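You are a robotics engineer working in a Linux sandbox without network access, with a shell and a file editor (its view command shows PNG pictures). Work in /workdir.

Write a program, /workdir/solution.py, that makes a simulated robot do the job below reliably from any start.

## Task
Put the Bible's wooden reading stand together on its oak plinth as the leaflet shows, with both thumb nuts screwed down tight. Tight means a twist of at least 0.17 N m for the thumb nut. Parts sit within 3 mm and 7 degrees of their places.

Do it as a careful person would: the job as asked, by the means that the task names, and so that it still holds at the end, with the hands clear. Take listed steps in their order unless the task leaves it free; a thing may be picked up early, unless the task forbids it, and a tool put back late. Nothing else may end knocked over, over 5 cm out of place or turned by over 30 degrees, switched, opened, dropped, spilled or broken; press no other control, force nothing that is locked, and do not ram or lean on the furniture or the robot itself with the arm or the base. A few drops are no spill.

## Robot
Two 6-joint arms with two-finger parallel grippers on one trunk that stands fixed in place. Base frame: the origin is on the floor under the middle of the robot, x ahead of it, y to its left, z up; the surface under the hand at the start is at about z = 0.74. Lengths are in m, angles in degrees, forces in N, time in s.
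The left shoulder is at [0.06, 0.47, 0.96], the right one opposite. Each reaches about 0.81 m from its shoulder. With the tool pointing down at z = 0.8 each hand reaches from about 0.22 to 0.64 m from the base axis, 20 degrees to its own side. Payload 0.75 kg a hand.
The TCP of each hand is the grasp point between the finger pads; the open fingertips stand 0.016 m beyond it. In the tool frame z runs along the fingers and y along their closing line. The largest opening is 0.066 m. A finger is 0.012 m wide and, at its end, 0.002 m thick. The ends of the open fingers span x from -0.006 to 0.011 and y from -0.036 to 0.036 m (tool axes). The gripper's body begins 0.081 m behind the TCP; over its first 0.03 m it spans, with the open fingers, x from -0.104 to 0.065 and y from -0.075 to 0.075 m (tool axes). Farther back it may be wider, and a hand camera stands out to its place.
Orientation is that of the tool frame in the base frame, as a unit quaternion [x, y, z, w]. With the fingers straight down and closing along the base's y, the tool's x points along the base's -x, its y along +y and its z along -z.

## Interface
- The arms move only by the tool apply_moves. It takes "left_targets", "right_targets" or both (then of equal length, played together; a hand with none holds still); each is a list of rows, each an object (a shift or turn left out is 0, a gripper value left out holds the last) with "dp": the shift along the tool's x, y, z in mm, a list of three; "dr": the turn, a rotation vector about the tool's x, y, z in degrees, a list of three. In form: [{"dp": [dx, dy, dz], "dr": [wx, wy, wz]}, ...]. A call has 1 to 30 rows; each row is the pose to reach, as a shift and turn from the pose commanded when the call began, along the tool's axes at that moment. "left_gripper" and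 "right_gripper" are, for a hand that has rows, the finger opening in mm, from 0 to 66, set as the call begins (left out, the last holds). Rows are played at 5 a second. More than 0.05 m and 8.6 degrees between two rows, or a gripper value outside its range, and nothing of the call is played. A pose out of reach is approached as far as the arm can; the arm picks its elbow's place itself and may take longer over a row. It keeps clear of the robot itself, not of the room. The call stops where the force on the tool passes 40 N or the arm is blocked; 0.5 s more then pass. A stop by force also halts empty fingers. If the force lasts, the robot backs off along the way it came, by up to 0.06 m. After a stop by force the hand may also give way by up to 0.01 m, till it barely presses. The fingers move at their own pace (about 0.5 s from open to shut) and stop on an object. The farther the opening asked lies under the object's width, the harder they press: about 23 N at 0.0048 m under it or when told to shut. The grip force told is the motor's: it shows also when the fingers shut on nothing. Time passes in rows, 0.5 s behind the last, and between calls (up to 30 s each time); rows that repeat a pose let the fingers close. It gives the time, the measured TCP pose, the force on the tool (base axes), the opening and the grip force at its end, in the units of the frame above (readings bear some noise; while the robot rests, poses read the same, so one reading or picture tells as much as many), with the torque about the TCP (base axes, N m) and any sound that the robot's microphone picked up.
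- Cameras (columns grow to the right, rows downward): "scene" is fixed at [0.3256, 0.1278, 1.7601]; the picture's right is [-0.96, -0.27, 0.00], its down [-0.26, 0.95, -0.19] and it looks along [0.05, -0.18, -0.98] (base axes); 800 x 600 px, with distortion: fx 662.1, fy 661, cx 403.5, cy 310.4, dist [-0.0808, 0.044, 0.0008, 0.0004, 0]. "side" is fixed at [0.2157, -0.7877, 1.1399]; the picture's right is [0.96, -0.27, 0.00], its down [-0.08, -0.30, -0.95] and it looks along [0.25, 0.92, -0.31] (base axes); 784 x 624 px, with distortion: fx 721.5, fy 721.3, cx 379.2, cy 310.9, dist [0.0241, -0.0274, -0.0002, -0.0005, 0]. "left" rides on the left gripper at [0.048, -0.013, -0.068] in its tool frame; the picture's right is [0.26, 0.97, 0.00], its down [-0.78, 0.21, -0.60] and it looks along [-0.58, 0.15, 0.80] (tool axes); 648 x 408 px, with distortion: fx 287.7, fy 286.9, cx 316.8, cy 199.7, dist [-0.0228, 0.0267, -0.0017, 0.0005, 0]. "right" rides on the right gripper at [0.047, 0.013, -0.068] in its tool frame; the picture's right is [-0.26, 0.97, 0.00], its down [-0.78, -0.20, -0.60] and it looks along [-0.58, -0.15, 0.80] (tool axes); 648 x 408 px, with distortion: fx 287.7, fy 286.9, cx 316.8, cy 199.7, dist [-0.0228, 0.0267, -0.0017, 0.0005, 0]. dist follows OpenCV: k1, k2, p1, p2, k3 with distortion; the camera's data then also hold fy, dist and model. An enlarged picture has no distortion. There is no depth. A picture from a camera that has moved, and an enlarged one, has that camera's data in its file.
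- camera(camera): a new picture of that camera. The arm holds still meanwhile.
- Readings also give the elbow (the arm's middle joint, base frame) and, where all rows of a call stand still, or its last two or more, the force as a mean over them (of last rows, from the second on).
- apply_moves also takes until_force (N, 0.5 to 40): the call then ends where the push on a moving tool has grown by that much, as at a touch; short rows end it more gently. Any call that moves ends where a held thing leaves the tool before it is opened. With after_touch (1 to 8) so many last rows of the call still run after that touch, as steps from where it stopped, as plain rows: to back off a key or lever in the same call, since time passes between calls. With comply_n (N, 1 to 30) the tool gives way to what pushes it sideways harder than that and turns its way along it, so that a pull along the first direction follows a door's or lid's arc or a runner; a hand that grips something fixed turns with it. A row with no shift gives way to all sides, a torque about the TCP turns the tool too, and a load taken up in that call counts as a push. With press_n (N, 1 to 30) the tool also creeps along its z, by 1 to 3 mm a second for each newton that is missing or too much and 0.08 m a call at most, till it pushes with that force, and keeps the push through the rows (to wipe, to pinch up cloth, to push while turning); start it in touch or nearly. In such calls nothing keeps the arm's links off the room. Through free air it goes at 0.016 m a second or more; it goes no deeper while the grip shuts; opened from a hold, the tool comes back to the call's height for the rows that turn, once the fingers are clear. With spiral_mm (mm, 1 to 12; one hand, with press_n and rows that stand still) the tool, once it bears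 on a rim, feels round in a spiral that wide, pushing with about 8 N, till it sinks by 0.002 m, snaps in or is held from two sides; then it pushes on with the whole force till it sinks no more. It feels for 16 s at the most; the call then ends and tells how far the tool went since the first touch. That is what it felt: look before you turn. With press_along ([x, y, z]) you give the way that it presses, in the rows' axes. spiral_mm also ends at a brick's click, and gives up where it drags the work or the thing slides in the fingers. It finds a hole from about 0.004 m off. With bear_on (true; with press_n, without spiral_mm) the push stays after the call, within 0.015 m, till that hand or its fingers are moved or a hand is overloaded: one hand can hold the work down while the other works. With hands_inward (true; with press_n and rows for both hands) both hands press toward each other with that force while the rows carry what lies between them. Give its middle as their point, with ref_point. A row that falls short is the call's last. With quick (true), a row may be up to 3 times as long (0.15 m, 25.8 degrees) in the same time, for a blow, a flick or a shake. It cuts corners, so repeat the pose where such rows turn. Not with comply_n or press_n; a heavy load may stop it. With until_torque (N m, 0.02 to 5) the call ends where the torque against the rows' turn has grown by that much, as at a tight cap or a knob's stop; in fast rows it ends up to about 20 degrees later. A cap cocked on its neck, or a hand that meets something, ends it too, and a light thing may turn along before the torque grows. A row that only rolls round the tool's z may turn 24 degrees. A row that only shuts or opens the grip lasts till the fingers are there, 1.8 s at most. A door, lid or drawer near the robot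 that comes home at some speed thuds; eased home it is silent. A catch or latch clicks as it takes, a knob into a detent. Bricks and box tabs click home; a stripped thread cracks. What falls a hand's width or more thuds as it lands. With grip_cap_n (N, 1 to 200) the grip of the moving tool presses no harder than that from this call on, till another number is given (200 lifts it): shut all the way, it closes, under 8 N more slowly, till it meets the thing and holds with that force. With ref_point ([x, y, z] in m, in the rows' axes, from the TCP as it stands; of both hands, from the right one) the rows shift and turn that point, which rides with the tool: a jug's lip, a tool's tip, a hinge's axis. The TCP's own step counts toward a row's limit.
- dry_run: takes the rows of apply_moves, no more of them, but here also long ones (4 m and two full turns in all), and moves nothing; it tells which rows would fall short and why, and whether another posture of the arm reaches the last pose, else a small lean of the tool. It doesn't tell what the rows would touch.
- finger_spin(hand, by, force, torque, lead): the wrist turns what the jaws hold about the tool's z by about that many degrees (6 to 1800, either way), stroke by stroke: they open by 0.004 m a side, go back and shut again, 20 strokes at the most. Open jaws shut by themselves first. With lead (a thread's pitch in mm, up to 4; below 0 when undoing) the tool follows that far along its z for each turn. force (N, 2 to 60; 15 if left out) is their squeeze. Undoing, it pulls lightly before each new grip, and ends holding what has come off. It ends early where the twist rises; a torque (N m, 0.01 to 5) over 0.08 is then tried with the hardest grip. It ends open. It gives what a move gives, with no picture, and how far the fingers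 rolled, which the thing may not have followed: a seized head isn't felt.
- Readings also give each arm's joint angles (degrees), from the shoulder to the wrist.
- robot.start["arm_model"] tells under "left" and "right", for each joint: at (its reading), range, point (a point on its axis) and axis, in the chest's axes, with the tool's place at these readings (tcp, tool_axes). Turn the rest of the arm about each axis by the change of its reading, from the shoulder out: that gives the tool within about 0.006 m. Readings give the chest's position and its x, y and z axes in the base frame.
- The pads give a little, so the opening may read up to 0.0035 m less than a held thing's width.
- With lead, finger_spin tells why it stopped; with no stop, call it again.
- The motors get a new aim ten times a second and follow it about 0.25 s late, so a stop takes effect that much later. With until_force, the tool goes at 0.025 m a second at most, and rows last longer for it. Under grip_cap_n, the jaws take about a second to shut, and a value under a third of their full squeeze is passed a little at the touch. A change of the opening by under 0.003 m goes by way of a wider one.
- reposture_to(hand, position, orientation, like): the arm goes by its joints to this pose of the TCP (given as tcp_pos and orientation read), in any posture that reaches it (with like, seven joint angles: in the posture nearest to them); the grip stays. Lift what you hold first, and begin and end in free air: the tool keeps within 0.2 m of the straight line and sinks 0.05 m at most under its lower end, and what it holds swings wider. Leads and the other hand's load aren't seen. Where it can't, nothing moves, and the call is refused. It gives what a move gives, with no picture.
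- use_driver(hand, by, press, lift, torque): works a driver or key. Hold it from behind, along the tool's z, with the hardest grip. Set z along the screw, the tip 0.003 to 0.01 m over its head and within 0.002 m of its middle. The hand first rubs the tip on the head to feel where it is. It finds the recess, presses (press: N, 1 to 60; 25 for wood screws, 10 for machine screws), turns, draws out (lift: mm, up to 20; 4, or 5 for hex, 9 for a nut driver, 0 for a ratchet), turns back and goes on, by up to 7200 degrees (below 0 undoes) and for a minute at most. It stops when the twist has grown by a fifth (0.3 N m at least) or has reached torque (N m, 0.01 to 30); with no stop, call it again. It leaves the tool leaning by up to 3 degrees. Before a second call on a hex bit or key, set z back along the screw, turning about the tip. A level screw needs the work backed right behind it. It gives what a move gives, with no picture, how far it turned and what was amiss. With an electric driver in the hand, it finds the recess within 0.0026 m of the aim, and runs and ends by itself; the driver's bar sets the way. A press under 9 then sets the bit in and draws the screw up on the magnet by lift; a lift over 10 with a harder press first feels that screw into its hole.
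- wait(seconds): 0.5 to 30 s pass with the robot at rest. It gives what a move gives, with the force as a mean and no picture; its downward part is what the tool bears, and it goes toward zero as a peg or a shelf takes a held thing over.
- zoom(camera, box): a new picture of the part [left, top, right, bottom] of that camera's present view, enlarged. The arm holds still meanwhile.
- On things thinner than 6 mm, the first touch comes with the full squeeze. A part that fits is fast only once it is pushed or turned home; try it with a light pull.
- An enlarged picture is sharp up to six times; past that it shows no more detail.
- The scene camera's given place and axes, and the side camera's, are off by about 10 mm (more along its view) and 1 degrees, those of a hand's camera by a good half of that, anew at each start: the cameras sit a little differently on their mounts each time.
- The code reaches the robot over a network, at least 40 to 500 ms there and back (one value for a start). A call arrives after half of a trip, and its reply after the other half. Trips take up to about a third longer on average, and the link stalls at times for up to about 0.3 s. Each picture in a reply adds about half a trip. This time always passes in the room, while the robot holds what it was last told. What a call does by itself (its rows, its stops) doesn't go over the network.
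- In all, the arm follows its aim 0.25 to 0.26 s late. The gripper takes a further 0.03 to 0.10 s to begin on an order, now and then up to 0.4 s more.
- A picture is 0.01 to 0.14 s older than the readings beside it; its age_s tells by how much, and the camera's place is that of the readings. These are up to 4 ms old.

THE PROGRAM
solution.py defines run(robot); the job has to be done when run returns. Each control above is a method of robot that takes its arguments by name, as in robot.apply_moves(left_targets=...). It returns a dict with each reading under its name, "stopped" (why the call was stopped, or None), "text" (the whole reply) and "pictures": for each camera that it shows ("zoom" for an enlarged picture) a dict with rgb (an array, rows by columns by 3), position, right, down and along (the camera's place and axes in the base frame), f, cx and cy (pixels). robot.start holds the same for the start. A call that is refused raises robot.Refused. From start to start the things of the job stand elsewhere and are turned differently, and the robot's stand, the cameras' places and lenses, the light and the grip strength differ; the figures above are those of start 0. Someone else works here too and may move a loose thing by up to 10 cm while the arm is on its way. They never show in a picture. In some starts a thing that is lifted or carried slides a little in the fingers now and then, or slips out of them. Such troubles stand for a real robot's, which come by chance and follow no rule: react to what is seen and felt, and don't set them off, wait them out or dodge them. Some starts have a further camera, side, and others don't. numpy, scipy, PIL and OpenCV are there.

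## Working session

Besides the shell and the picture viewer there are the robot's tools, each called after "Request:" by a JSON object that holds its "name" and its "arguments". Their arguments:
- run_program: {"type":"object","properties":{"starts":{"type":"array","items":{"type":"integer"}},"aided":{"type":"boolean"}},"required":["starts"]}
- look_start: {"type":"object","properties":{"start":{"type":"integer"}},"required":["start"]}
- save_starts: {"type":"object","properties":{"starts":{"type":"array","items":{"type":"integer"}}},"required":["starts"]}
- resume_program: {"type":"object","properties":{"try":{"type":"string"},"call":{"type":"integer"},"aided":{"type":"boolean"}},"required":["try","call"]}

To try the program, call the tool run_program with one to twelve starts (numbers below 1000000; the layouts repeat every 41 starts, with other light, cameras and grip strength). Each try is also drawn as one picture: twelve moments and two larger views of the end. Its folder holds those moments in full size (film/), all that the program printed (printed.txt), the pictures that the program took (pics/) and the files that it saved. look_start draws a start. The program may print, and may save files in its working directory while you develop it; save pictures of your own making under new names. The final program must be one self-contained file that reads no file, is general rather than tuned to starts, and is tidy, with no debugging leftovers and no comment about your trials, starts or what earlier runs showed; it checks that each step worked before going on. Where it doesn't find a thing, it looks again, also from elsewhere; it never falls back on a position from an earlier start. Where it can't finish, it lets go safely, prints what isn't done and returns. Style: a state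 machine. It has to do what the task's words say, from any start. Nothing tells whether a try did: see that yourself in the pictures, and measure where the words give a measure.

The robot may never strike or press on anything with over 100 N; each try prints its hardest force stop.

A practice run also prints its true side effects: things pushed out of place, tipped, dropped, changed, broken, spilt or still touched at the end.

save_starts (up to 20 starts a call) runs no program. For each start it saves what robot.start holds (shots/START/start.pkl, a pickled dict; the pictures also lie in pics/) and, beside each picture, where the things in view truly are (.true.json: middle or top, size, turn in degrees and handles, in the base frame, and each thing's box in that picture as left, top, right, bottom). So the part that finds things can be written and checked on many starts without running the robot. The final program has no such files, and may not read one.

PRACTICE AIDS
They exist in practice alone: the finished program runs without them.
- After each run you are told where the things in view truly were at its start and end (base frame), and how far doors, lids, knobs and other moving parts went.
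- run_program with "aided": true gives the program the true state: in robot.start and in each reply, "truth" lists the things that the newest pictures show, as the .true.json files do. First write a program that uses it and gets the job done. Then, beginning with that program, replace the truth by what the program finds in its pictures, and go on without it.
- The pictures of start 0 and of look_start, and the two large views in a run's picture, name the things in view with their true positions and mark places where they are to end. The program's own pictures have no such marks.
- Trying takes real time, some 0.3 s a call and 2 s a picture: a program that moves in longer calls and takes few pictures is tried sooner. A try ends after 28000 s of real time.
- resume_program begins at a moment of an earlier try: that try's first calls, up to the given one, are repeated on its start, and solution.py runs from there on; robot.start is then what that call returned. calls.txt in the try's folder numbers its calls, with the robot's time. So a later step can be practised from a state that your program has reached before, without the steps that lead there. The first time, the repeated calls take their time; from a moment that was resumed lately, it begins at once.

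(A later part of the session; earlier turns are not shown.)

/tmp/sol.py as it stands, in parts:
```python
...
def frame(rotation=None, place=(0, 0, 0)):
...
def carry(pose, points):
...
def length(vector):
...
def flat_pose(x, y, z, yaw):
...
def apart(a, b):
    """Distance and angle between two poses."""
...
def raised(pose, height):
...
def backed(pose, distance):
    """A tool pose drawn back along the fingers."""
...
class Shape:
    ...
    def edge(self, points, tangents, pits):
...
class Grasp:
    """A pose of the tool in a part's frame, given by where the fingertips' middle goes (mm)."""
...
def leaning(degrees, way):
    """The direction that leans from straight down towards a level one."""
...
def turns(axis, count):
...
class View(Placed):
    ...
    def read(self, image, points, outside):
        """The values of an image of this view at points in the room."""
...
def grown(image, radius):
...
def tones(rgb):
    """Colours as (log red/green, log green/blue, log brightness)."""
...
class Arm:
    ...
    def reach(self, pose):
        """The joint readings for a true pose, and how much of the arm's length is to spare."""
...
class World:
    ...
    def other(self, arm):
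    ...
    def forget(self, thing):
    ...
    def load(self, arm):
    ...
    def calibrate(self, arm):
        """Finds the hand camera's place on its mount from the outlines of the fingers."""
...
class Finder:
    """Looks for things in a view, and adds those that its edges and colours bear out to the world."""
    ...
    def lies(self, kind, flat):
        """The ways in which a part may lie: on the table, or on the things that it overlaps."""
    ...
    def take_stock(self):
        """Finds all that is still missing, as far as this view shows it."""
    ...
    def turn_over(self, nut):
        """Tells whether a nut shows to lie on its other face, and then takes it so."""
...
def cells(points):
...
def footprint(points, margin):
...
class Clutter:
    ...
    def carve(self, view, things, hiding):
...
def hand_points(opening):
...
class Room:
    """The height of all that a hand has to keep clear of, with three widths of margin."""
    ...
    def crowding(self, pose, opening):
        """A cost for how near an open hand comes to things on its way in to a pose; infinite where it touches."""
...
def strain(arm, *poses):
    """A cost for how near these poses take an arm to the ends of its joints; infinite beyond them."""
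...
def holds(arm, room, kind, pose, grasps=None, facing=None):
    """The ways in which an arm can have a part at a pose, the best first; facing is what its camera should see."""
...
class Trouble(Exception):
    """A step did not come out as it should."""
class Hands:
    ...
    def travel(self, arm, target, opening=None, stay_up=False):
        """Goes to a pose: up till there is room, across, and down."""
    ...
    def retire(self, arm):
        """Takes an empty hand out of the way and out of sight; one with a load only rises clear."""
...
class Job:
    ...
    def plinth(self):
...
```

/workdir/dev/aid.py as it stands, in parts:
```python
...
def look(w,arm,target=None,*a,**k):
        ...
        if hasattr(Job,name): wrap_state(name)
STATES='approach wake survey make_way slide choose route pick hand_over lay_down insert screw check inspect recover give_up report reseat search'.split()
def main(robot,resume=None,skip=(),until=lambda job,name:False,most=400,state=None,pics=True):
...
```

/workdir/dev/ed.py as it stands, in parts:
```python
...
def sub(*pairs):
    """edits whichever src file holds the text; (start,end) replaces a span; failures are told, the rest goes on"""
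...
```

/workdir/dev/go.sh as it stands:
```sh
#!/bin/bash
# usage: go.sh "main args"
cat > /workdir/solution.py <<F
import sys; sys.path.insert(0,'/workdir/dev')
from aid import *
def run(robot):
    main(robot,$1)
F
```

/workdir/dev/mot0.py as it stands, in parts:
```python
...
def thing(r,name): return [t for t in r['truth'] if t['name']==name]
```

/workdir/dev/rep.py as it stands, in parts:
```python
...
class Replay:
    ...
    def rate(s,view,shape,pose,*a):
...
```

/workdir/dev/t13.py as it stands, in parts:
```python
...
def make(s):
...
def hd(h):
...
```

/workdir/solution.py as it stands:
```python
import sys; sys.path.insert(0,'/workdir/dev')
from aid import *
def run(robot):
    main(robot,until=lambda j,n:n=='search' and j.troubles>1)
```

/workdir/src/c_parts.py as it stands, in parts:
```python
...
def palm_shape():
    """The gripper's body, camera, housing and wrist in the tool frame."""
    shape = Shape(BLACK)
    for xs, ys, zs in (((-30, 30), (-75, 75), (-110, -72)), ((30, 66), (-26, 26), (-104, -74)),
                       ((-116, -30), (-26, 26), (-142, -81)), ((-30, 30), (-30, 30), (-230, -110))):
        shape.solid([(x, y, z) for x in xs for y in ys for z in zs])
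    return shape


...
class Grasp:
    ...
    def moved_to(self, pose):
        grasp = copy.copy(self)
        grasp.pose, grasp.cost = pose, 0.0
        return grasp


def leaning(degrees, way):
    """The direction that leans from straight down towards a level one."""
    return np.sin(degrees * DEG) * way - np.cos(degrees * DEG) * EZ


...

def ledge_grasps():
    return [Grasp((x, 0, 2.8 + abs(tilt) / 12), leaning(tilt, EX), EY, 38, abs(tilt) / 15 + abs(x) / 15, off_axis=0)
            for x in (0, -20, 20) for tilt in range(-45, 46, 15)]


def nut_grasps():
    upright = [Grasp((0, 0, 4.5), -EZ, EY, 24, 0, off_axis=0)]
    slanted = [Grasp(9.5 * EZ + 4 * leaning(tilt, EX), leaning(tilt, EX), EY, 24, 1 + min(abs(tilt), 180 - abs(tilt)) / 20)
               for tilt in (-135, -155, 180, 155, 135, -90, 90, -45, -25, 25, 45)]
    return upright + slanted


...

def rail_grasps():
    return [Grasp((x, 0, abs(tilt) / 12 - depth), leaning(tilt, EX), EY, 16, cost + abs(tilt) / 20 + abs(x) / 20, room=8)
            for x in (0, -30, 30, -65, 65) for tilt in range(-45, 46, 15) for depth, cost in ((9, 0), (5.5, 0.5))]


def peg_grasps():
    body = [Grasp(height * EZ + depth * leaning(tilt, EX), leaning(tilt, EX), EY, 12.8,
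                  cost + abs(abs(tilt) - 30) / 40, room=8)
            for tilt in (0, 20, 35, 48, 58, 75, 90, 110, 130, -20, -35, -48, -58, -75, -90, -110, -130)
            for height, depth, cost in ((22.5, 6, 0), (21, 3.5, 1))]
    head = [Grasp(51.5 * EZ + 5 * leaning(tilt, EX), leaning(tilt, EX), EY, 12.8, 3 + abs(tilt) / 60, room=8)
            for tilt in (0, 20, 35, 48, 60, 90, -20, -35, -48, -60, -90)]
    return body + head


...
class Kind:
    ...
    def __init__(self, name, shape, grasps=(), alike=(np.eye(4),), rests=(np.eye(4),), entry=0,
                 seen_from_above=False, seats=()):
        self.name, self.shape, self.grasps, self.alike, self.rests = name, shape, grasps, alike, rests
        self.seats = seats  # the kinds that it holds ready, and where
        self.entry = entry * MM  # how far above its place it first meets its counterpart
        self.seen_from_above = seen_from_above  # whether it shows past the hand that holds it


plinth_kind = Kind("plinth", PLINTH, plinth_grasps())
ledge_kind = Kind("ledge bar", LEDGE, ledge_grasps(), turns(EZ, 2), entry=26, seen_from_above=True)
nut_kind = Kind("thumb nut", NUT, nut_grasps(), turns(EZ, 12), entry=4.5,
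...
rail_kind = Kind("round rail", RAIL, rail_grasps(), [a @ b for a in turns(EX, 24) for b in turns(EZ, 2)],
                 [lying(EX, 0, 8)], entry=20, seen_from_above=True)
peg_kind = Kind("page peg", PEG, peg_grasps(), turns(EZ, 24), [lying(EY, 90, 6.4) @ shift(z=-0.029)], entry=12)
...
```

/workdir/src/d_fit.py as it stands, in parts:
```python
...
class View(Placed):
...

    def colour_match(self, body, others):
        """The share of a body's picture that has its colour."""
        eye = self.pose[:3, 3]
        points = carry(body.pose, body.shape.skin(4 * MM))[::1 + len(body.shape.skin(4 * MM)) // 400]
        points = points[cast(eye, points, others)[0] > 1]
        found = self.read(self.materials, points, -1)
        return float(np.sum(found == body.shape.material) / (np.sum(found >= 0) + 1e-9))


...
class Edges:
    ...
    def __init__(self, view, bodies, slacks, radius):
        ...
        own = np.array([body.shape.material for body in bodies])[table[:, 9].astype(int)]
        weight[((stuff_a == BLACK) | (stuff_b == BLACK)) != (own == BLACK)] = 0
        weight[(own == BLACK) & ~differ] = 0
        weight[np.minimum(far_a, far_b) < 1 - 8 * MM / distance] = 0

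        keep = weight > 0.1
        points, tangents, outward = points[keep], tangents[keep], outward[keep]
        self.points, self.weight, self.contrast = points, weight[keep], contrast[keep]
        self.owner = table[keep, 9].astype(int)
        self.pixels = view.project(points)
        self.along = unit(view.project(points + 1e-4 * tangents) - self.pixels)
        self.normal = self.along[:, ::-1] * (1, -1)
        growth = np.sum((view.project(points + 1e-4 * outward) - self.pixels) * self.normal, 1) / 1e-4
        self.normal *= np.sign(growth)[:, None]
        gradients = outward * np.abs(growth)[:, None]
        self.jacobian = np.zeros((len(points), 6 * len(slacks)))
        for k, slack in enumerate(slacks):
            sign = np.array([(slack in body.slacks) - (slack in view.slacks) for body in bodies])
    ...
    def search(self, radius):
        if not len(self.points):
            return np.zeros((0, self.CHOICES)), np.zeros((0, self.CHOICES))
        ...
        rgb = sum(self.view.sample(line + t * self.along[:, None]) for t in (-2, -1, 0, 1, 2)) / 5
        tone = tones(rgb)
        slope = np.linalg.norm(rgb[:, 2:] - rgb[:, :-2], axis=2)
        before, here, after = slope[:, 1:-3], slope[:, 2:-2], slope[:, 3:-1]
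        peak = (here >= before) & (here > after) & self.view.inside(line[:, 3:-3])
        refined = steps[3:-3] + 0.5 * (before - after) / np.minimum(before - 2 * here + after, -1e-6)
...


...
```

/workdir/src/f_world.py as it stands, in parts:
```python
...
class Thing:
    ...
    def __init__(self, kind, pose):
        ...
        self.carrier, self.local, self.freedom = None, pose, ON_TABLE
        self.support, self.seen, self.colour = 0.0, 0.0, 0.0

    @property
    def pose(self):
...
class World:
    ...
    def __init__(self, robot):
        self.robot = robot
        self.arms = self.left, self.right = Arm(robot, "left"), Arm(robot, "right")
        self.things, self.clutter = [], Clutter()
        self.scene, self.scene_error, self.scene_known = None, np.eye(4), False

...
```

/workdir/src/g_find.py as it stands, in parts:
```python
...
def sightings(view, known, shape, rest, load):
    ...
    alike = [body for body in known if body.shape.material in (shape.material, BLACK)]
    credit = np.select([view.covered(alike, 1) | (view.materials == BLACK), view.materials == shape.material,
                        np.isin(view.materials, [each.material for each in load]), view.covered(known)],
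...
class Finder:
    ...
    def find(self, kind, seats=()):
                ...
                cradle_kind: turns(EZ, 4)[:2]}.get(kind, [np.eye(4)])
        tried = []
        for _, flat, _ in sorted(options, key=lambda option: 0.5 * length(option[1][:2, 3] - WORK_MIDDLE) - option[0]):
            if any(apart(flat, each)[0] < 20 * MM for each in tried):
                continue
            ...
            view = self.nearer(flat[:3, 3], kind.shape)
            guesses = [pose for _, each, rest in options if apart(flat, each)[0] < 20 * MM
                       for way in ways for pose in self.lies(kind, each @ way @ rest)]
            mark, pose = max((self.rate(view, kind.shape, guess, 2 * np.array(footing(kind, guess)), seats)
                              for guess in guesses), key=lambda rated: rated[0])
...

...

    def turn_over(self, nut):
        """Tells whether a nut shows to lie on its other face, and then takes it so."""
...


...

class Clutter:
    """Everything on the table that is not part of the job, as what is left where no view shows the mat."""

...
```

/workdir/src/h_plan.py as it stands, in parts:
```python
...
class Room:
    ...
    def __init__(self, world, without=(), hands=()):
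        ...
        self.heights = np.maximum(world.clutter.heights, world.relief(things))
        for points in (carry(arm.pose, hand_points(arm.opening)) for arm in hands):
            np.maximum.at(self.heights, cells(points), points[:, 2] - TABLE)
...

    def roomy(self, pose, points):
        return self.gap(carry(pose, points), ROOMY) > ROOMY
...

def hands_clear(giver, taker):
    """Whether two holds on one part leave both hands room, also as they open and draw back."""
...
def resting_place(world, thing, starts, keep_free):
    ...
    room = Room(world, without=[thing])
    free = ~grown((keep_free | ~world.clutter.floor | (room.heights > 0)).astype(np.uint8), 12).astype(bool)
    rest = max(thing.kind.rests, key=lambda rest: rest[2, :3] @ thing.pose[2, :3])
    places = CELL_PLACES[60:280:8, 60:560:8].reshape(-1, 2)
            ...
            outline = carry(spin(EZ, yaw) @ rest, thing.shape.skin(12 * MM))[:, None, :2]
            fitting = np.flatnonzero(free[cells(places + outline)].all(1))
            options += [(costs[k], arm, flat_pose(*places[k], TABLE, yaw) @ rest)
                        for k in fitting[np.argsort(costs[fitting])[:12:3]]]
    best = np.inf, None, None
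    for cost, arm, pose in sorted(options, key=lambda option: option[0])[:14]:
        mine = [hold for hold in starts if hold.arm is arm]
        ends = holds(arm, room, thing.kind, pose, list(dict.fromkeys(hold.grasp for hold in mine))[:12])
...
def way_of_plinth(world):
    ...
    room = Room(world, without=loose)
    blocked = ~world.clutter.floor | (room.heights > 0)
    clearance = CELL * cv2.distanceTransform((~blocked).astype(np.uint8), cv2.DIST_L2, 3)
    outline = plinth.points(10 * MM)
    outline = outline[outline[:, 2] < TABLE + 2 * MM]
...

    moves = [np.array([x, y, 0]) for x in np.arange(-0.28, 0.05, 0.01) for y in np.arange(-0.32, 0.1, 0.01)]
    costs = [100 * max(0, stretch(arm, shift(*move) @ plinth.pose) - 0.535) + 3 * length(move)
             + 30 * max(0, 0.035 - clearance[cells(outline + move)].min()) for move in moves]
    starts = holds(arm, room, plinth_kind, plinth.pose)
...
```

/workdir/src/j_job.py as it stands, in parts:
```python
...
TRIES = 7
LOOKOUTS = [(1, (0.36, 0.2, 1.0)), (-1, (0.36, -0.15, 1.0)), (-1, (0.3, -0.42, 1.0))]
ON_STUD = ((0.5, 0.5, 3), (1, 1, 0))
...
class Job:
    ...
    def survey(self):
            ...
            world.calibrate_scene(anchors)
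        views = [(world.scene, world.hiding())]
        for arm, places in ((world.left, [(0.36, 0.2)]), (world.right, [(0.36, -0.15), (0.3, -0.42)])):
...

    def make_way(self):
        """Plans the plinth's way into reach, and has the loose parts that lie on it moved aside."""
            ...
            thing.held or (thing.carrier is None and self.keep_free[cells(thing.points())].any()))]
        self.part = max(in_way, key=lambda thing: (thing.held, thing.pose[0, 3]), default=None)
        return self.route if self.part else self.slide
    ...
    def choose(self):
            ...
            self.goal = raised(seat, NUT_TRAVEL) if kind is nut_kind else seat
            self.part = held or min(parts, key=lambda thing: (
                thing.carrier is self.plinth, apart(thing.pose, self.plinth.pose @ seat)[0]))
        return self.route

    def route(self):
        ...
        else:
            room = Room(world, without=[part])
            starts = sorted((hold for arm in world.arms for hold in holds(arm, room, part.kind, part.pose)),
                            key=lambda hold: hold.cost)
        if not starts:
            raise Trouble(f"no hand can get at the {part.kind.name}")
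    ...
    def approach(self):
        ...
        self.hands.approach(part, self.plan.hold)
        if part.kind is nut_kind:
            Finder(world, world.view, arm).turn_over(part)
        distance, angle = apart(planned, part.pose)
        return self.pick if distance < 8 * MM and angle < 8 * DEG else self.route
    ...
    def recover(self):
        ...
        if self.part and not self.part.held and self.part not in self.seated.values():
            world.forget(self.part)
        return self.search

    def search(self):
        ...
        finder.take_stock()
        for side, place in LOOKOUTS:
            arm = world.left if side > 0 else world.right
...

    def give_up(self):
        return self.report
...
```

```bash
cd /workdir/dev; cat > /tmp/e.py <<'E'
from ed import sub
sub('(-75, 75), (-110, -72))','(-75, 75), (-110, -78))')
sub('''        grasp.pose, grasp.cost = pose, 0.0
        return grasp
''','''        grasp.pose, grasp.cost = pose, 0.0
        return grasp

    def narrowed(self):
        grasp = copy.copy(self)
        grasp.opening = min(self.opening, self.width + 8 * MM)
        return grasp
''',
('def ledge_grasps','def nut_grasps'),'''def ledge_grasps(places=(0, -20, 20), height=2.8):
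    return [Grasp((x, 0, height + abs(tilt) / 12), leaning(tilt, EX), EY, 38, abs(tilt) / 15 + abs(x) / 15, off_axis=0)
            for x in places for tilt in range(-45, 46, 15)]


''',
('def rail_grasps','def peg_grasps'),'''def rail_grasps(places=(0, -30, 30, -65, 65), depths=(9, 5.5)):
    return [Grasp((x, 0, abs(tilt) / 12 - depth), leaning(tilt, EX), EY, 16,
                  (9 - depth) / 7 + abs(tilt) / 20 + abs(x) / 20, room=8)
            for x in places for tilt in range(-45, 46, 15) for depth in depths]


''',
'''                 seen_from_above=False, seats=()):''','''                 seen_from_above=False, seats=(), spare_grasps=()):''',
'''        self.seats = seats ''','''        self.cramped_grasps = [grasp.narrowed() for grasp in (*grasps, *spare_grasps)]
        self.seats = seats ''',
'''turns(EZ, 2), entry=26, seen_from_above=True)''','''turns(EZ, 2), entry=26, seen_from_above=True,
                  spare_grasps=ledge_grasps((0, -30, 30, -55, 55, -75, 75, -95, 95), 5))''',
'''entry=20, seen_from_above=True)''','''entry=20, seen_from_above=True,
                 spare_grasps=rail_grasps((0, -30, 30, -65, 65), [3]) + rail_grasps((-99, 99), (5.5, 3)))''')
sub('''    def colour_match(''','''    def shows(self, material):
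        """Where the picture may show a material; glare leaves brass almost white."""
        return (self.materials == material) | ((material == BRASS) & (self.rgb[..., :2].min(-1) > 245))

    def colour_match(''',
'''        found = self.read(self.materials, points, -1)
        return float(np.sum(found == body.shape.material) / (np.sum(found >= 0) + 1e-9))''',
'''        found = self.read(self.shows(body.shape.material), points, -1)
        return float(np.sum(found == 1) / (np.sum(found >= 0) + 1e-9))''',
'''        self.owner = table[keep, 9].astype(int)
''','''        self.owner, self.shiny = table[keep, 9].astype(int), own[keep] == BRASS
''',
'''        tone = tones(rgb)
        slope =''','''        tone = tones(rgb)
        glare = self.shiny[:, None] * np.clip((rgb[..., 0] - 235) / 18, 0, 1)
        tone[..., 1] += glare * np.maximum(0.7 - tone[..., 1], 0)
        slope =''')
sub('view.materials == shape.material,','view.shows(shape.material),',
'''            if any(apart(flat, each)[0] < 20 * MM for each in tried):''','''            if any(length((flat - each)[:2, 3]) < 20 * MM for each in tried):''',
'''        tried = []
''','''        tried = [thing.pose for thing in self.world.decoys if thing.kind is kind]
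''',
'''            guesses = [pose for _, each, rest in options if apart(flat, each)[0] < 20 * MM
                       for way in ways for pose in self.lies(kind, each @ way @ rest)]
''','''            near = [each @ way @ rest for _, each, rest in options if apart(flat, each)[0] < 20 * MM for way in ways]
            if kind is nut_kind:
                near = [flat @ rest for rest in kind.rests[:2]] + [pose for pose in near if abs(pose[2, 2]) < 0.5]
            guesses = [pose for each in near for pose in self.lies(kind, each)]
''',
('    def turn_over(','\n\n# ----'),'''    def prove(self, nut):
        """Tells whether a thing shows to be a nut from close by, and finds out which face is up."""
        things = self.world.things
        self.world.forget(nut)
        poses = [nut.pose, nut.pose @ nut_kind.rests[1]]
        (mark, _), (other_mark, other) = (self.rate(self.view, NUT, pose, ON_TABLE) for pose in poses)
        self.world.things = things
        if other_mark > mark + 0.03:
            nut.put(other)
        return max(mark, other_mark) > 0.4
''')
sub('self.things, self.clutter = [], Clutter()','self.things, self.decoys, self.clutter = [], [], Clutter()',
'''        self.support, self.seen, self.colour = 0.0, 0.0, 0.0
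''','''        self.support, self.seen, self.colour = 0.0, 0.0, 0.0
        self.proved = False
''')
sub('''def hands_clear(''','''def first_holds(world, part):
    """The ways in which the hands can take a part from where it is; cramped ones where there are no others."""
    world.clutter.heights[footprint(part.points(), 10 * MM)] = 0
    room = Room(world, without=[part])
    for grasps in (part.kind.grasps, part.kind.cramped_grasps):
        found = [hold for arm in world.arms for hold in holds(arm, room, part.kind, part.pose, grasps)]
        if found:
            break
    return sorted(found, key=lambda hold: hold.cost)


def hands_clear(''',
'''    free = ~grown((keep_free | ~world.clutter.floor | (room.heights > 0)).astype(np.uint8), 12).astype(bool)
''','''    clearance = np.minimum(room.clearance(), distances(keep_free) + 12 * MM) * ~keep_free
''',
'''            fitting = np.flatnonzero(free[cells(places + outline)].all(1))
            options += [(costs[k], arm, flat_pose(*places[k], TABLE, yaw) @ rest)
                        for k in fitting[np.argsort(costs[fitting])[:12:3]]]
''','''            spare = clearance[cells(places + outline)].min(1)
            marks = np.where(spare > 10 * MM, costs + 150 * np.maximum(0.028 - spare, 0), np.inf)
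            options += [(marks[k], arm, flat_pose(*places[k], TABLE, yaw) @ rest)
                        for k in np.argsort(marks)[:24:3] if marks[k] < np.inf]
''',
'''key=lambda option: option[0])[:14]:
        mine''','''key=lambda option: option[0]):
        if cost >= best[0] - starts[0].cost:
            break
        mine''',
'''        for points in (carry(arm.pose, hand_points(arm.opening)) for arm in hands):''','''        self.floor = world.clutter.floor
        for points in (carry(arm.pose, hand_points(arm.opening)) for arm in hands):''',
'''    def roomy(self''','''    def clearance(self):
        """How far each cell of the table is from the nearest thing or edge."""
        return distances(~self.floor | (self.heights > 0))

    def roomy(self''',
'''    blocked = ~world.clutter.floor | (room.heights > 0)
    clearance = CELL * cv2.distanceTransform((~blocked).astype(np.uint8), cv2.DIST_L2, 3)
''','''    clearance = room.clearance()
''',
'''np.arange(-0.32, 0.1, 0.01)]
''','''np.arange(-0.32, 0.1, 0.01)]
    moves = [move for move in moves if clearance[cells(outline + move)].min() > 0.017]
''')
sub('''class Clutter:''','''def distances(area):
    return CELL * cv2.distanceTransform((~area).astype(np.uint8), cv2.DIST_L2, 3)


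class Clutter:''')
sub('''LOOKOUTS = [(1, (0.36, 0.2, 1.0)), (-1, (0.36, -0.15, 1.0)), (-1, (0.3, -0.42, 1.0))]''',
'''# Where the hands look from (side, x, y): always at the start, and also when something is missing.
LOOKOUTS = [(1, 0.36, 0.2), (1, 0.36, 0.52), (-1, 0.36, -0.15), (-1, 0.3, -0.42)]
MORE_LOOKOUTS = [(-1, 0.23, -0.12), (1, 0.23, 0.15), (1, 0.47, 0.2), (-1, 0.47, -0.2), (-1, 0.23, -0.35)]''',
('        views = [(world.scene, world.hiding())]','    def make_way'),'''        views = [(world.scene, world.hiding())] + [self.look_out(*place) for place in LOOKOUTS]
        views += [self.look_out(*place) for place in MORE_LOOKOUTS if any(map(world.missing, NEEDED))]
        for view, hiding in views:
            world.clutter.carve(view, world.things, hiding)
        return self.count

    def look_out(self, side, x, y):
        """Looks for what is missing with a hand's camera; gives the view and what hid things in it."""
        world = self.world
        arm = world.left if side > 0 else world.right
        self.hands.retire(world.other(arm))
        self.hands.travel(arm, frame(DOWN, (x, y, 1.0)))
        if arm.mat is None and not world.calibrate(arm):
            print(f"The {arm.name} camera's place on its mount is taken as told.")
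        for radius in (70, 24):
            world.look(arm, radius=radius)
        Finder(world, world.view, arm).take_stock()
        return world.view, world.hiding(arm)

    def count(self):
        missing = next(filter(self.world.missing, NEEDED), None)
        if missing:
            self.world.decoys.clear()
            raise Trouble(f"the {missing.name} is not to be found")
        return self.make_way

''',
'''            self.part = held or min(parts, key=lambda thing: (
                thing.carrier is self.plinth, apart(thing.pose, self.plinth.pose @ seat)[0]))
        return self.route
''','''            self.part = held or min(parts, key=self.effort)
        return self.route

    def effort(self, part):
        distance = apart(part.pose, self.plinth.pose @ self.goal)[0]
        return min((hold.cost for hold in first_holds(self.world, part)), default=100) + 10 * distance
''',
'''            room = Room(world, without=[part])
            starts = sorted((hold for arm in world.arms for hold in holds(arm, room, part.kind, part.pose)),
                            key=lambda hold: hold.cost)
''','''            starts = first_holds(world, part)
''',
'''        if part.kind is nut_kind:
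            Finder(world, world.view, arm).turn_over(part)
''','''        if part.kind is nut_kind and not Finder(world, world.view, arm).prove(part):
            raise Trouble("what seemed to be a thumb nut is none")
        part.proved = True
''',
'''            world.forget(self.part)
        return self.search''','''            world.forget(self.part)
            world.decoys += [self.part] * (self.part.kind is nut_kind and not self.part.proved)
        return self.search''',
('        for side, place in LOOKOUTS:','    def give_up'),'''        for side, x, y in LOOKOUTS + MORE_LOOKOUTS:
            if any(map(world.missing, NEEDED)) and not world.load(world.left if side > 0 else world.right):
                self.look_out(side, x, y)
        self.seated = {k: part for k, part in self.seated.items() if part in world.things}
        return self.count

''',
'''        self.part = max(in_way, key=lambda thing: (thing.held, thing.pose[0, 3]), default=None)''',
'''        self.part = max(in_way, default=None, key=lambda thing: (
            thing.held, thing.held or len(first_holds(world, thing)) > 0, thing.pose[0, 3]))''')
E
PYTHONPATH=. python3 /tmp/e.py; sed -i "s/STATES='approach/STATES='count approach/" aid.py
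python3 rep.py 028_start37 | grep '^nu\|^\[' | sed -n '5,14p;$p'; cd ..; (python3 dev/t13.py 2 12 18 26 32 35 > /tmp/a.txt & python3 dev/t13.py 3 4 5 11 27 > /tmp/b.txt; wait); cat /tmp/a.txt /tmp/b.txt
```

```text
nu 0.71 p[ 281.1 -120.   740. ] r[0. 0. 0.] ['55:0.76'] col 0.94
nu 0.68 p[ 281.2 -119.8  755. ] r[180.   0.   0.] ['55:0.73'] col 0.91
nu 0.29 p[ 279.1 -108.   752. ] r[89.56 10.43 10.43] ['61:0.31'] col 0.83
nu 0.30 p[ 293.1 -121.9  752. ] r[-76.26 -57.06  57.06] ['64:0.32'] col 0.82
nu 0.66 p[248.8 139.9 740. ] r[0. 0. 0.] ['61:0.70'] col 0.95
nu 0.51 p[248.7 140.2 755. ] r[180.   0.   0.] ['68:0.54'] col 0.98
nu 0.27 p[248.6 150.7 752. ] r[90.    0.35  0.35] ['71:0.28'] col 0.90
nu 0.00 p[254.3 150.5 752. ] r[ -20.53 -116.4   116.4 ] ['71:0.21'] col 0.78
['PL', 'BL', 'si', 'si', 'pe', 'pe', 'le', 'nu', 'nu', 'ra', 'ra', 'ra']
['PL', 'BL', 'si', 'si', 'pe', 'pe', 'le', 'nu', 'nu', 'ra', 'ra', 'ra']
2 11s ledge:r_    nut r[-3 0 12 t0 c0.0] lay[ 0.39 -0.43] SLIDE[ 0.43 -0.24] ledge:r nut:r nut:r side:lr side:lr rail:r rail:lr rail:lr peg:lr peg:lr
12 9s ledge:r_    nut r[-3 0 12 t0 c0.0] lay[ 0.39 -0.49] SLIDE[ 0.42 -0.22] ledge:r nut:r nut:r side:lr side:lr rail:lr rail:r rail:lr peg:l peg:lr
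18 14s ledge:r_ rail:l_    nut r[-3 0 12 t0 c0.0] lay[ 0.25 -0.19] SLIDE[ 0.4  -0.21] ledge:r nut:r nut:r side:lr side:lr rail:r rail:lr rail:lr peg:l peg:lr
26 13s ledge:r_    nut r[-3 0 12 t0 c0.0] lay[ 0.42 -0.4 ] SLIDE[ 0.4 -0.2] ledge:r nut:r nut:r side:lr side:lr rail:r rail:r rail:lr peg:l peg:lr
32 13s ledge:r_    nut r[-3 0 12 t0 c0.0] lay[ 0.44 -0.46] SLIDE[ 0.39 -0.18] ledge:r nut:r nut:r side:lr side:lr rail:lr rail:lr rail:lr peg:l peg:lr
35 18s rail:r_ ledge:r_    rail r[0 0 2 t0 c0.5] lay[ 0.39 -0.46] SLIDE[ 0.4 -0.2] ledge:r nut:l_ nut:r nut:l_ nut:r side:lr side:lr rail:r rail:r rail:lr peg:l peg:lr
3 14s ledge:r_ rail:r_ nut:r_    nut r[-3 0 12 t0 c0.0] lay[ 0.44 -0.68] SLIDE[ 0.42 -0.23] ledge:r nut:r nut:r side:lr side:lr rail:r rail:r rail:r peg:lr peg:lr
4 2s ledge:r_    nut r[-3 0 12 t0 c0.0] lay[ 0.33 -0.14] SLIDE[ 0.46 -0.3 ] ledge:r nut:r nut:r    side l[0 -38 30 t36 c4.1] >r[0 22 74 t11 c1.3] 1.3 in 0.5 TROUBLE no hand can get at the notched side
5 18s ledge:r_ rail:r_ nut:r_    nut r[-3 0 12 t0 c0.2] lay[ 0.38 -0.62] SLIDE[ 0.38 -0.2 ] ledge:r nut:r nut:r side:lr side:lr rail:r rail:lr rail:lr peg:lr peg:lr
11 48s (make_way: ledge:r_    nut r[-3 0 12 t0 c0.0] lay[ 0.39 -0.51] (make_way 11s) SLIDE[ 0.45 -0.24] ledge:r nut:l_ nut:r nut:r side:lr side:lr rail:lr rail:lr rail:lr peg:lr peg:lr
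27 12s ledge:r_    nut r[-3 0 12 t0 c-0.0] lay[ 0.39 -0.54] SLIDE[ 0.44 -0.25] ledge:r nut:r nut:r side:lr side:lr rail:r rail:lr rail:r peg:lr peg:lr
```

```bash
cd /workdir/dev; python3 - <<'E'
from t13 import *
job=make(4); w=job.world; job.plinth.put(flat_pose(.46,-.3,TABLE,-np.pi/2))
a,b=sorted(w.all(side_kind),key=lambda t:t.pose[1,3]); w.forget(b); room=Room(w,without=[a])
for arm in w.arms:
    out=[]
    for g in side_kind.grasps:
        T=a.pose@g.pose
        if T[2,2]>0.1: continue
        j,sp=arm.reach(T); j2,sp2=arm.reach(raised(T,.037))
        out.append((min(sp,sp2)/MM,hd(Hold(g.cost,arm,g,None)),(j/DEG).round(0),strain(arm,T,raised(T,.037),backed(T,.06)),room.crowding(T,g.opening)))
    out.sort(key=lambda o:-o[0])
    for o in [o for o in out if o[0]>0][::6][:16]: print(*o)
E
```

```text
29.391798187801466 l[0 -38 30 t72 c3.0] [ 58.  73.  47. -90.  51. 114.] inf inf
18.969243103434952 l[0 -13 52 t72 c1.9] [ 56.  74.  40. -87.  49. -73.] inf inf
14.986014356784704 l[0 -13 52 t84 c1.9] [  56.   80.   37. -102.   55.  -61.] inf inf
11.59352790922874 l[0 -14 32 t59 c2.1] [ 54.  75.  34. -66.  48.  88.] inf inf
1.8815588283127571 l[0 22 90 t84 c1.8] [ 54.  84.  20. -94.  51. -76.] inf inf
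0.1698151390970848 l[0 22 74 t72 c1.6] [ 53.  84.  14. -73.  49.  85.] inf 0.0
40.446223903255365 r[0 -38 30 t72 c3.0] [ 57.  70.  53. -90.  55. 118.] inf inf
31.777171396468628 r[0 -13 52 t72 c1.9] [ 55.  70.  49. -88.  54. -67.] inf inf
28.270060107058125 r[0 -12 52 t59 c1.9] [ 53.  67.  46. -70.  50. -83.] inf inf
24.259372330369676 r[0 -15 32 t84 c2.1] [  56.   78.   44. -102.   60.  124.] inf inf
16.992576527765422 r[0 15 55 t72 c1.2] [ 52.  74.  39. -84.  52. 105.] inf 0.0
14.447717385184689 r[0 22 74 t84 c1.6] [ 53.  77.  36. -99.  56. 115.] inf inf
13.462117944110007 r[0 22 74 t84 c1.6] [ 53.  79.  36. -99.  56. -65.] inf inf
10.41706066524417 r[0 15 35 t59 c1.5] [ 51.  76.  33. -66.  50. -90.] inf inf
8.430668771910899 r[0 22 74 t59 c1.6] [ 50.  72.  30. -62.  52.  83.] inf 0.0
```

```bash
cd /workdir/dev; cat > /tmp/e.py <<'E'
from ed import sub
sub('(-13, 52), (15, 35)','(-13, 52), (-10, 66), (15, 35)',
'''        slack = min(np.min(joints - LOWEST), np.min(HIGHEST - joints), joints[4] - 8 * DEG)
        if spare < 7 * MM or slack < 7 * DEG:''','''        slacks = np.minimum(joints - LOWEST, HIGHEST - joints) * (1, 2.5, 1, 1, 1, 1)
        slack = min(slacks.min(), joints[4] - 8 * DEG)
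        if spare < 7 * MM or slack < 7 * DEG:''')
E
PYTHONPATH=. python3 /tmp/e.py; python3 t13.py 4; python3 -c "
import pickle;m=pickle.load(open('/workdir/shots/0/start.pkl','rb'))['arm_model']['right']
print([j['range'] for j in m['joints']] if 'joints' in m else m)"; cd ..; dev/go.sh "skip=(1,2),until=lambda j,n:n=='search' and j.troubles>2"
```

```text
4 13s 
   ledge r[-3 0 10 t0 c0.0] lay[ 0.41 -0.59]
   nut r[-3 0 12 t0 c0.0] lay[ 0.33 -0.14] SLIDE[ 0.46 -0.3 ]
   ledge r[-3 0 10 t0 c0.0] in 0.6
   nut r[-3 0 12 t0 c0.0] in 0.1
   nut r[-3 0 12 t0 c0.0] in 0.1
   side l[0 -10 66 t48 c2.2] >r[0 44 98 t11 c2.2] 2.5 in 0.5
   side r[0 -10 66 t59 c3.6] >l[0 15 54 t156 c2.4] 2.4 >r[0 22 90 t0 c1.2] 1.2 in 0.4
   rail l[0 0 -1 t0 c0.0] >r[-30 0 -1 t0 c1.9] 1.9 in 0.4
   rail r[3 0 0 t29 c2.6] in 1.8
   rail r[-27 0 3 t14 c2.8] in 0.4
   peg l[-1 0 23 t58 c1.2] >r[1 0 53 t35 c4.0] 4.3 in 0.4
   peg l[-1 0 23 t58 c1.2] >r[1 0 53 t35 c4.0] 4.3 in 0.5
{'at': [51.09, 11.53, 0.0, 74.26, -0.15, 95.15, 50.81], 'range': [[-175.0, 175.0], [-104.0, 70.0], [0.0, 0.0], [2.0, 178.0], [-175.0, 175.0], [-105.0, 126.0], [-175.0, 175.0]], 'point': [[0.06, -0.47, -0.0481], [0.06, -0.47, 0.0], [0.06, -0.47, 0.0], [0.1343, -0.378, 0.2821], [0.2596, -0.2228, 0.2968], [0.3222, -0.1452, 0.3041], [0.3214, -0.1467, 0.1994]], 'axis': [[0.0, 0.0, 1.0], [-0.7781, 0.6282, 0.0], [0.0, 0.0, 0.0], [-0.7781, 0.6282, 0.0], [0.6265, 0.776, 0.0735], [-0.778, 0.6283, -0.0026], [-0.0083, -0.0143, -0.9999]], 'slides': [False, False, False, False, False, False, False], 'tcp': [0.3207, -0.148, 0.1044], 'tool_axes': [[-1.0, -0.0038, 0.0075], [-0.0039, 0.9999, -0.0143], [-0.0075, -0.0143, -0.9999]]}
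```

Request:
{"name": "run_program", "arguments": {"starts": [0,2], "aided": true}}

```text
start 0: the program ran to its end; ended at 876 s after 516 calls; force stops 0; side effects: st peg1 is still touched; picture: runs/029_start0/film.png
truly, at the start (base frame, m): oak plinth middle [0.511, -0.111, 0.762], turned -85.0 degrees; notched side middle [0.531, 0.181, 0.816], turned -82.0 degrees; page peg middle [0.493, 0.241, 0.775], turned -82.0 degrees; notched side middle [0.539, 0.121, 0.816], turned -82.0 degrees; page peg middle [0.549, 0.249, 0.775], turned -82.0 degrees; round rail middle [0.294, 0.161, 0.76], turned -101.0 degrees; round rail middle [0.341, 0.152, 0.76], turned -101.0 degrees; round rail middle [0.388, 0.143, 0.76], turned -101.0 degrees; ledge bar middle [0.362, -0.109, 0.747], turned -92.0 degrees; thumb nut middle [0.283, -0.003, 0.747], turned 46.0 degrees; thumb nut middle [0.276, -0.184, 0.747], turned 6.0 degrees; rail cradle middle [0.341, 0.152, 0.75], turned -101.0 degrees; parts block middle [0.529, 0.185, 0.749], turned -82.0 degrees; pillar middle [0.454, 0.359, 0.786], turned -90.0 degrees; wash basin middle [0.377, 0.359, 0.757], turned -90.0 degrees; pillar middle [0.498, 0.359, 0.786], turned -90.0 degrees
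truly, at the end (base frame, m): oak plinth middle [0.397, -0.19, 0.762], turned -91.0 degrees; notched side middle [0.416, -0.275, 0.817], turned -91.0 degrees; page peg middle [0.339, -0.146, 0.79], turned 147.0 degrees; notched side middle [0.419, -0.105, 0.817], turned -91.0 degrees; page peg middle [0.326, -0.246, 0.827], turned -17.0 degrees; round rail middle [0.456, -0.191, 0.863], turned -91.0 degrees; round rail middle [0.423, -0.19, 0.829], turned 89.0 degrees; round rail middle [0.388, -0.189, 0.795], turned -91.0 degrees; ledge bar middle [0.338, -0.188, 0.766], turned 89.0 degrees; thumb nut middle [0.283, -0.003, 0.747], turned 46.0 degrees; thumb nut middle [0.376, -0.504, 0.747], turned 7.0 degrees; bread table middle [0.34, 0.56, 0.758], turned -94.0 degrees; lampstand middle [0.34, 0.49, 0.767], turned -84.0 degrees; tin lid middle [0.565, -0.39, 0.749], turned 90.0 degrees; basin foot middle [0.34, 0.425, 0.754], turned -90.0 degrees; tabernacle base middle [0.495, 0.587, 0.749], turned -90.0 degrees
#500 insert: Trouble: the page peg does not go into its place
#508 route: Trouble: there is no way on for the page peg
#515 route: Trouble: there is no way on for the page peg
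HALT == #516 876s/777s search pe

start 2: the program ran to its end; ended at 663 s after 421 calls; force stops 0; side effects: st peg0 is still touched; picture: runs/029_start2/film.png
truly, at the start (base frame, m): oak plinth middle [0.556, -0.054, 0.762], turned -95.0 degrees; notched side middle [0.599, 0.2, 0.816], turned -91.0 degrees; page peg middle [0.571, 0.265, 0.775], turned -91.0 degrees; notched side middle [0.598, 0.14, 0.816], turned -91.0 degrees; page peg middle [0.627, 0.264, 0.775], turned -91.0 degrees; round rail middle [0.388, 0.183, 0.76], turned -98.0 degrees; round rail middle [0.306, 0.083, 0.748], turned 88.0 degrees; round rail middle [0.507, 0.333, 0.748], turned -174.0 degrees; ledge bar middle [0.415, -0.122, 0.747], turned -92.0 degrees; thumb nut middle [0.357, -0.189, 0.747], turned 66.0 degrees; thumb nut middle [0.329, -0.07, 0.747], turned -114.0 degrees; bread table middle [0.39, 0.61, 0.758], turned -94.0 degrees; lampstand middle [0.39, 0.54, 0.767], turned -84.0 degrees; tabernacle base middle [0.545, 0.637, 0.749], turned -90.0 degrees; basin foot middle [0.39, 0.475, 0.754], turned -90.0 degrees; rail cradle middle [0.436, 0.177, 0.75], turned -98.0 degrees
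truly, at the end (base frame, m): oak plinth middle [0.414, -0.214, 0.762], turned -95.0 degrees; notched side middle [0.428, -0.3, 0.817], turned -95.0 degrees; page peg middle [0.571, 0.266, 0.811], turned -91.0 degrees; notched side middle [0.442, -0.13, 0.817], turned -95.0 degrees; page peg middle [0.626, 0.265, 0.775], turned -91.0 degrees; round rail middle [0.44, -0.215, 0.829], turned 85.0 degrees; round rail middle [0.406, -0.212, 0.795], turned 85.0 degrees; round rail middle [0.474, -0.219, 0.863], turned -95.0 degrees; ledge bar middle [0.356, -0.209, 0.766], turned -95.0 degrees; thumb nut middle [0.437, -0.473, 0.747], turned 71.0 degrees; thumb nut middle [0.551, -0.347, 0.747], turned -113.0 degrees; parts block middle [0.597, 0.206, 0.749], turned -91.0 degrees; pillar middle [0.548, 0.409, 0.786], turned -90.0 degrees; pillar middle [0.592, 0.409, 0.786], turned -90.0 degrees; pillar block middle [0.57, 0.409, 0.75], turned -90.0 degrees; pillar middle [0.504, 0.409, 0.786], turned -90.0 degrees
#405 route: Trouble: there is no way on for the page peg
#413 route: Trouble: there is no way on for the page peg
#420 route: Trouble: there is no way on for the page peg
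HALT == #421 663s/513s search pe
```

```bash
cd /workdir; grep -n '==\|!!' runs/029_start0/log.txt | grep -v 'route\|choose\|check' | cut -c1-130 | sed -n '1,200p' | awk '{printf "%s | ", substr($0,index($0,"#"))} NR%3==0{print ""}'
```

```text
#0 0s/0s wake  | #2 8s/2s survey  | #35 47s/46s count  | 
#35 47s/46s make_way  | #35 47s/47s approach le r[-3 0 10 t0 c0.0] | #37 54s/50s pick le | 
#45 65s/57s lay_down le | #53 78s/66s make_way le | #53 78s/66s approach nu r[-3 0 12 t0 c0.0] | 
#55 82s/69s pick nu | #63 90s/74s lay_down nu | #72 103s/81s make_way nu | 
#72 103s/82s slide  | #97 128s/102s make_way  | #97 128s/102s approach le r[-3 0 10 t0 c0.0] | 
#99 131s/104s pick le | #107 141s/109s insert le | #129 166s/129s approach si l[0 -15 32 t36 c2.4] | 
#133 180s/135s pick si | #142 190s/141s hand_over si r[0 44 98 t0 c1.9] at p[399.9  30.5 815.7] r[   0.17   27.94 -177.13] | #160 231s/170s insert si | 
#181 257s/195s approach si l[0 -13 52 t36 c1.8] | #185 274s/204s pick si | #193 284s/210s hand_over si r[0 22 74 t24 c1.7] at p[400.3  11.3 811.8] r[   0.63    9.76 -178.95] | 
#211 323s/234s insert si | #231 346s/255s approach ra l[0 0 -1 t0 c0.0] | #235 358s/260s pick ra | 
#243 368s/266s hand_over ra r[-30 0 -1 t0 c1.9] at p[410.    2.4 928. ] r[-67.52   1.61   0.32] | #259 398s/287s insert ra | #282 427s/314s approach ra l[0 0 -1 t0 c0.0] | 
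#286 439s/319s pick ra | #294 449s/325s hand_over ra r[-30 0 -1 t0 c1.9] at p[411.1   0.9 927.4] r[-67.5    1.34   0.27] | #310 479s/344s insert ra | 
#331 506s/370s approach ra r[3 0 0 t29 c2.4] | #334 513s/373s pick ra | #343 523s/380s insert ra | 
#367 553s/414s approach pe l[-1 0 24 t35 c0.3] | #371 566s/421s pick pe | #379 574s/429s insert pe | 
#406 640s/532s approach pe l[-1 0 53 t35 c3.8] | #410 651s/537s pick pe | #418 660s/542s hand_over pe r[1 0 23 t48 c1.6] at p[400.6  -2.5 885.8] r[ -4.04  -5.61 -88.9 ] | 
#436 696s/567s insert pe | #500 TROUBLE the page peg does not go into its place | #500 860s/752s recover pe | 
#502 862s/754s search pe | #508 862s/764s count pe | #508 862s/764s make_way pe | 
#508 TROUBLE there is no way on for the page peg | #508 862s/764s recover pe | #509 869s/765s search pe | 
#515 869s/775s count pe | #515 869s/775s make_way pe | #515 TROUBLE there is no way on for the page peg | 
#515 869s/776s recover pe | #516 876s/777s search pe | 
```

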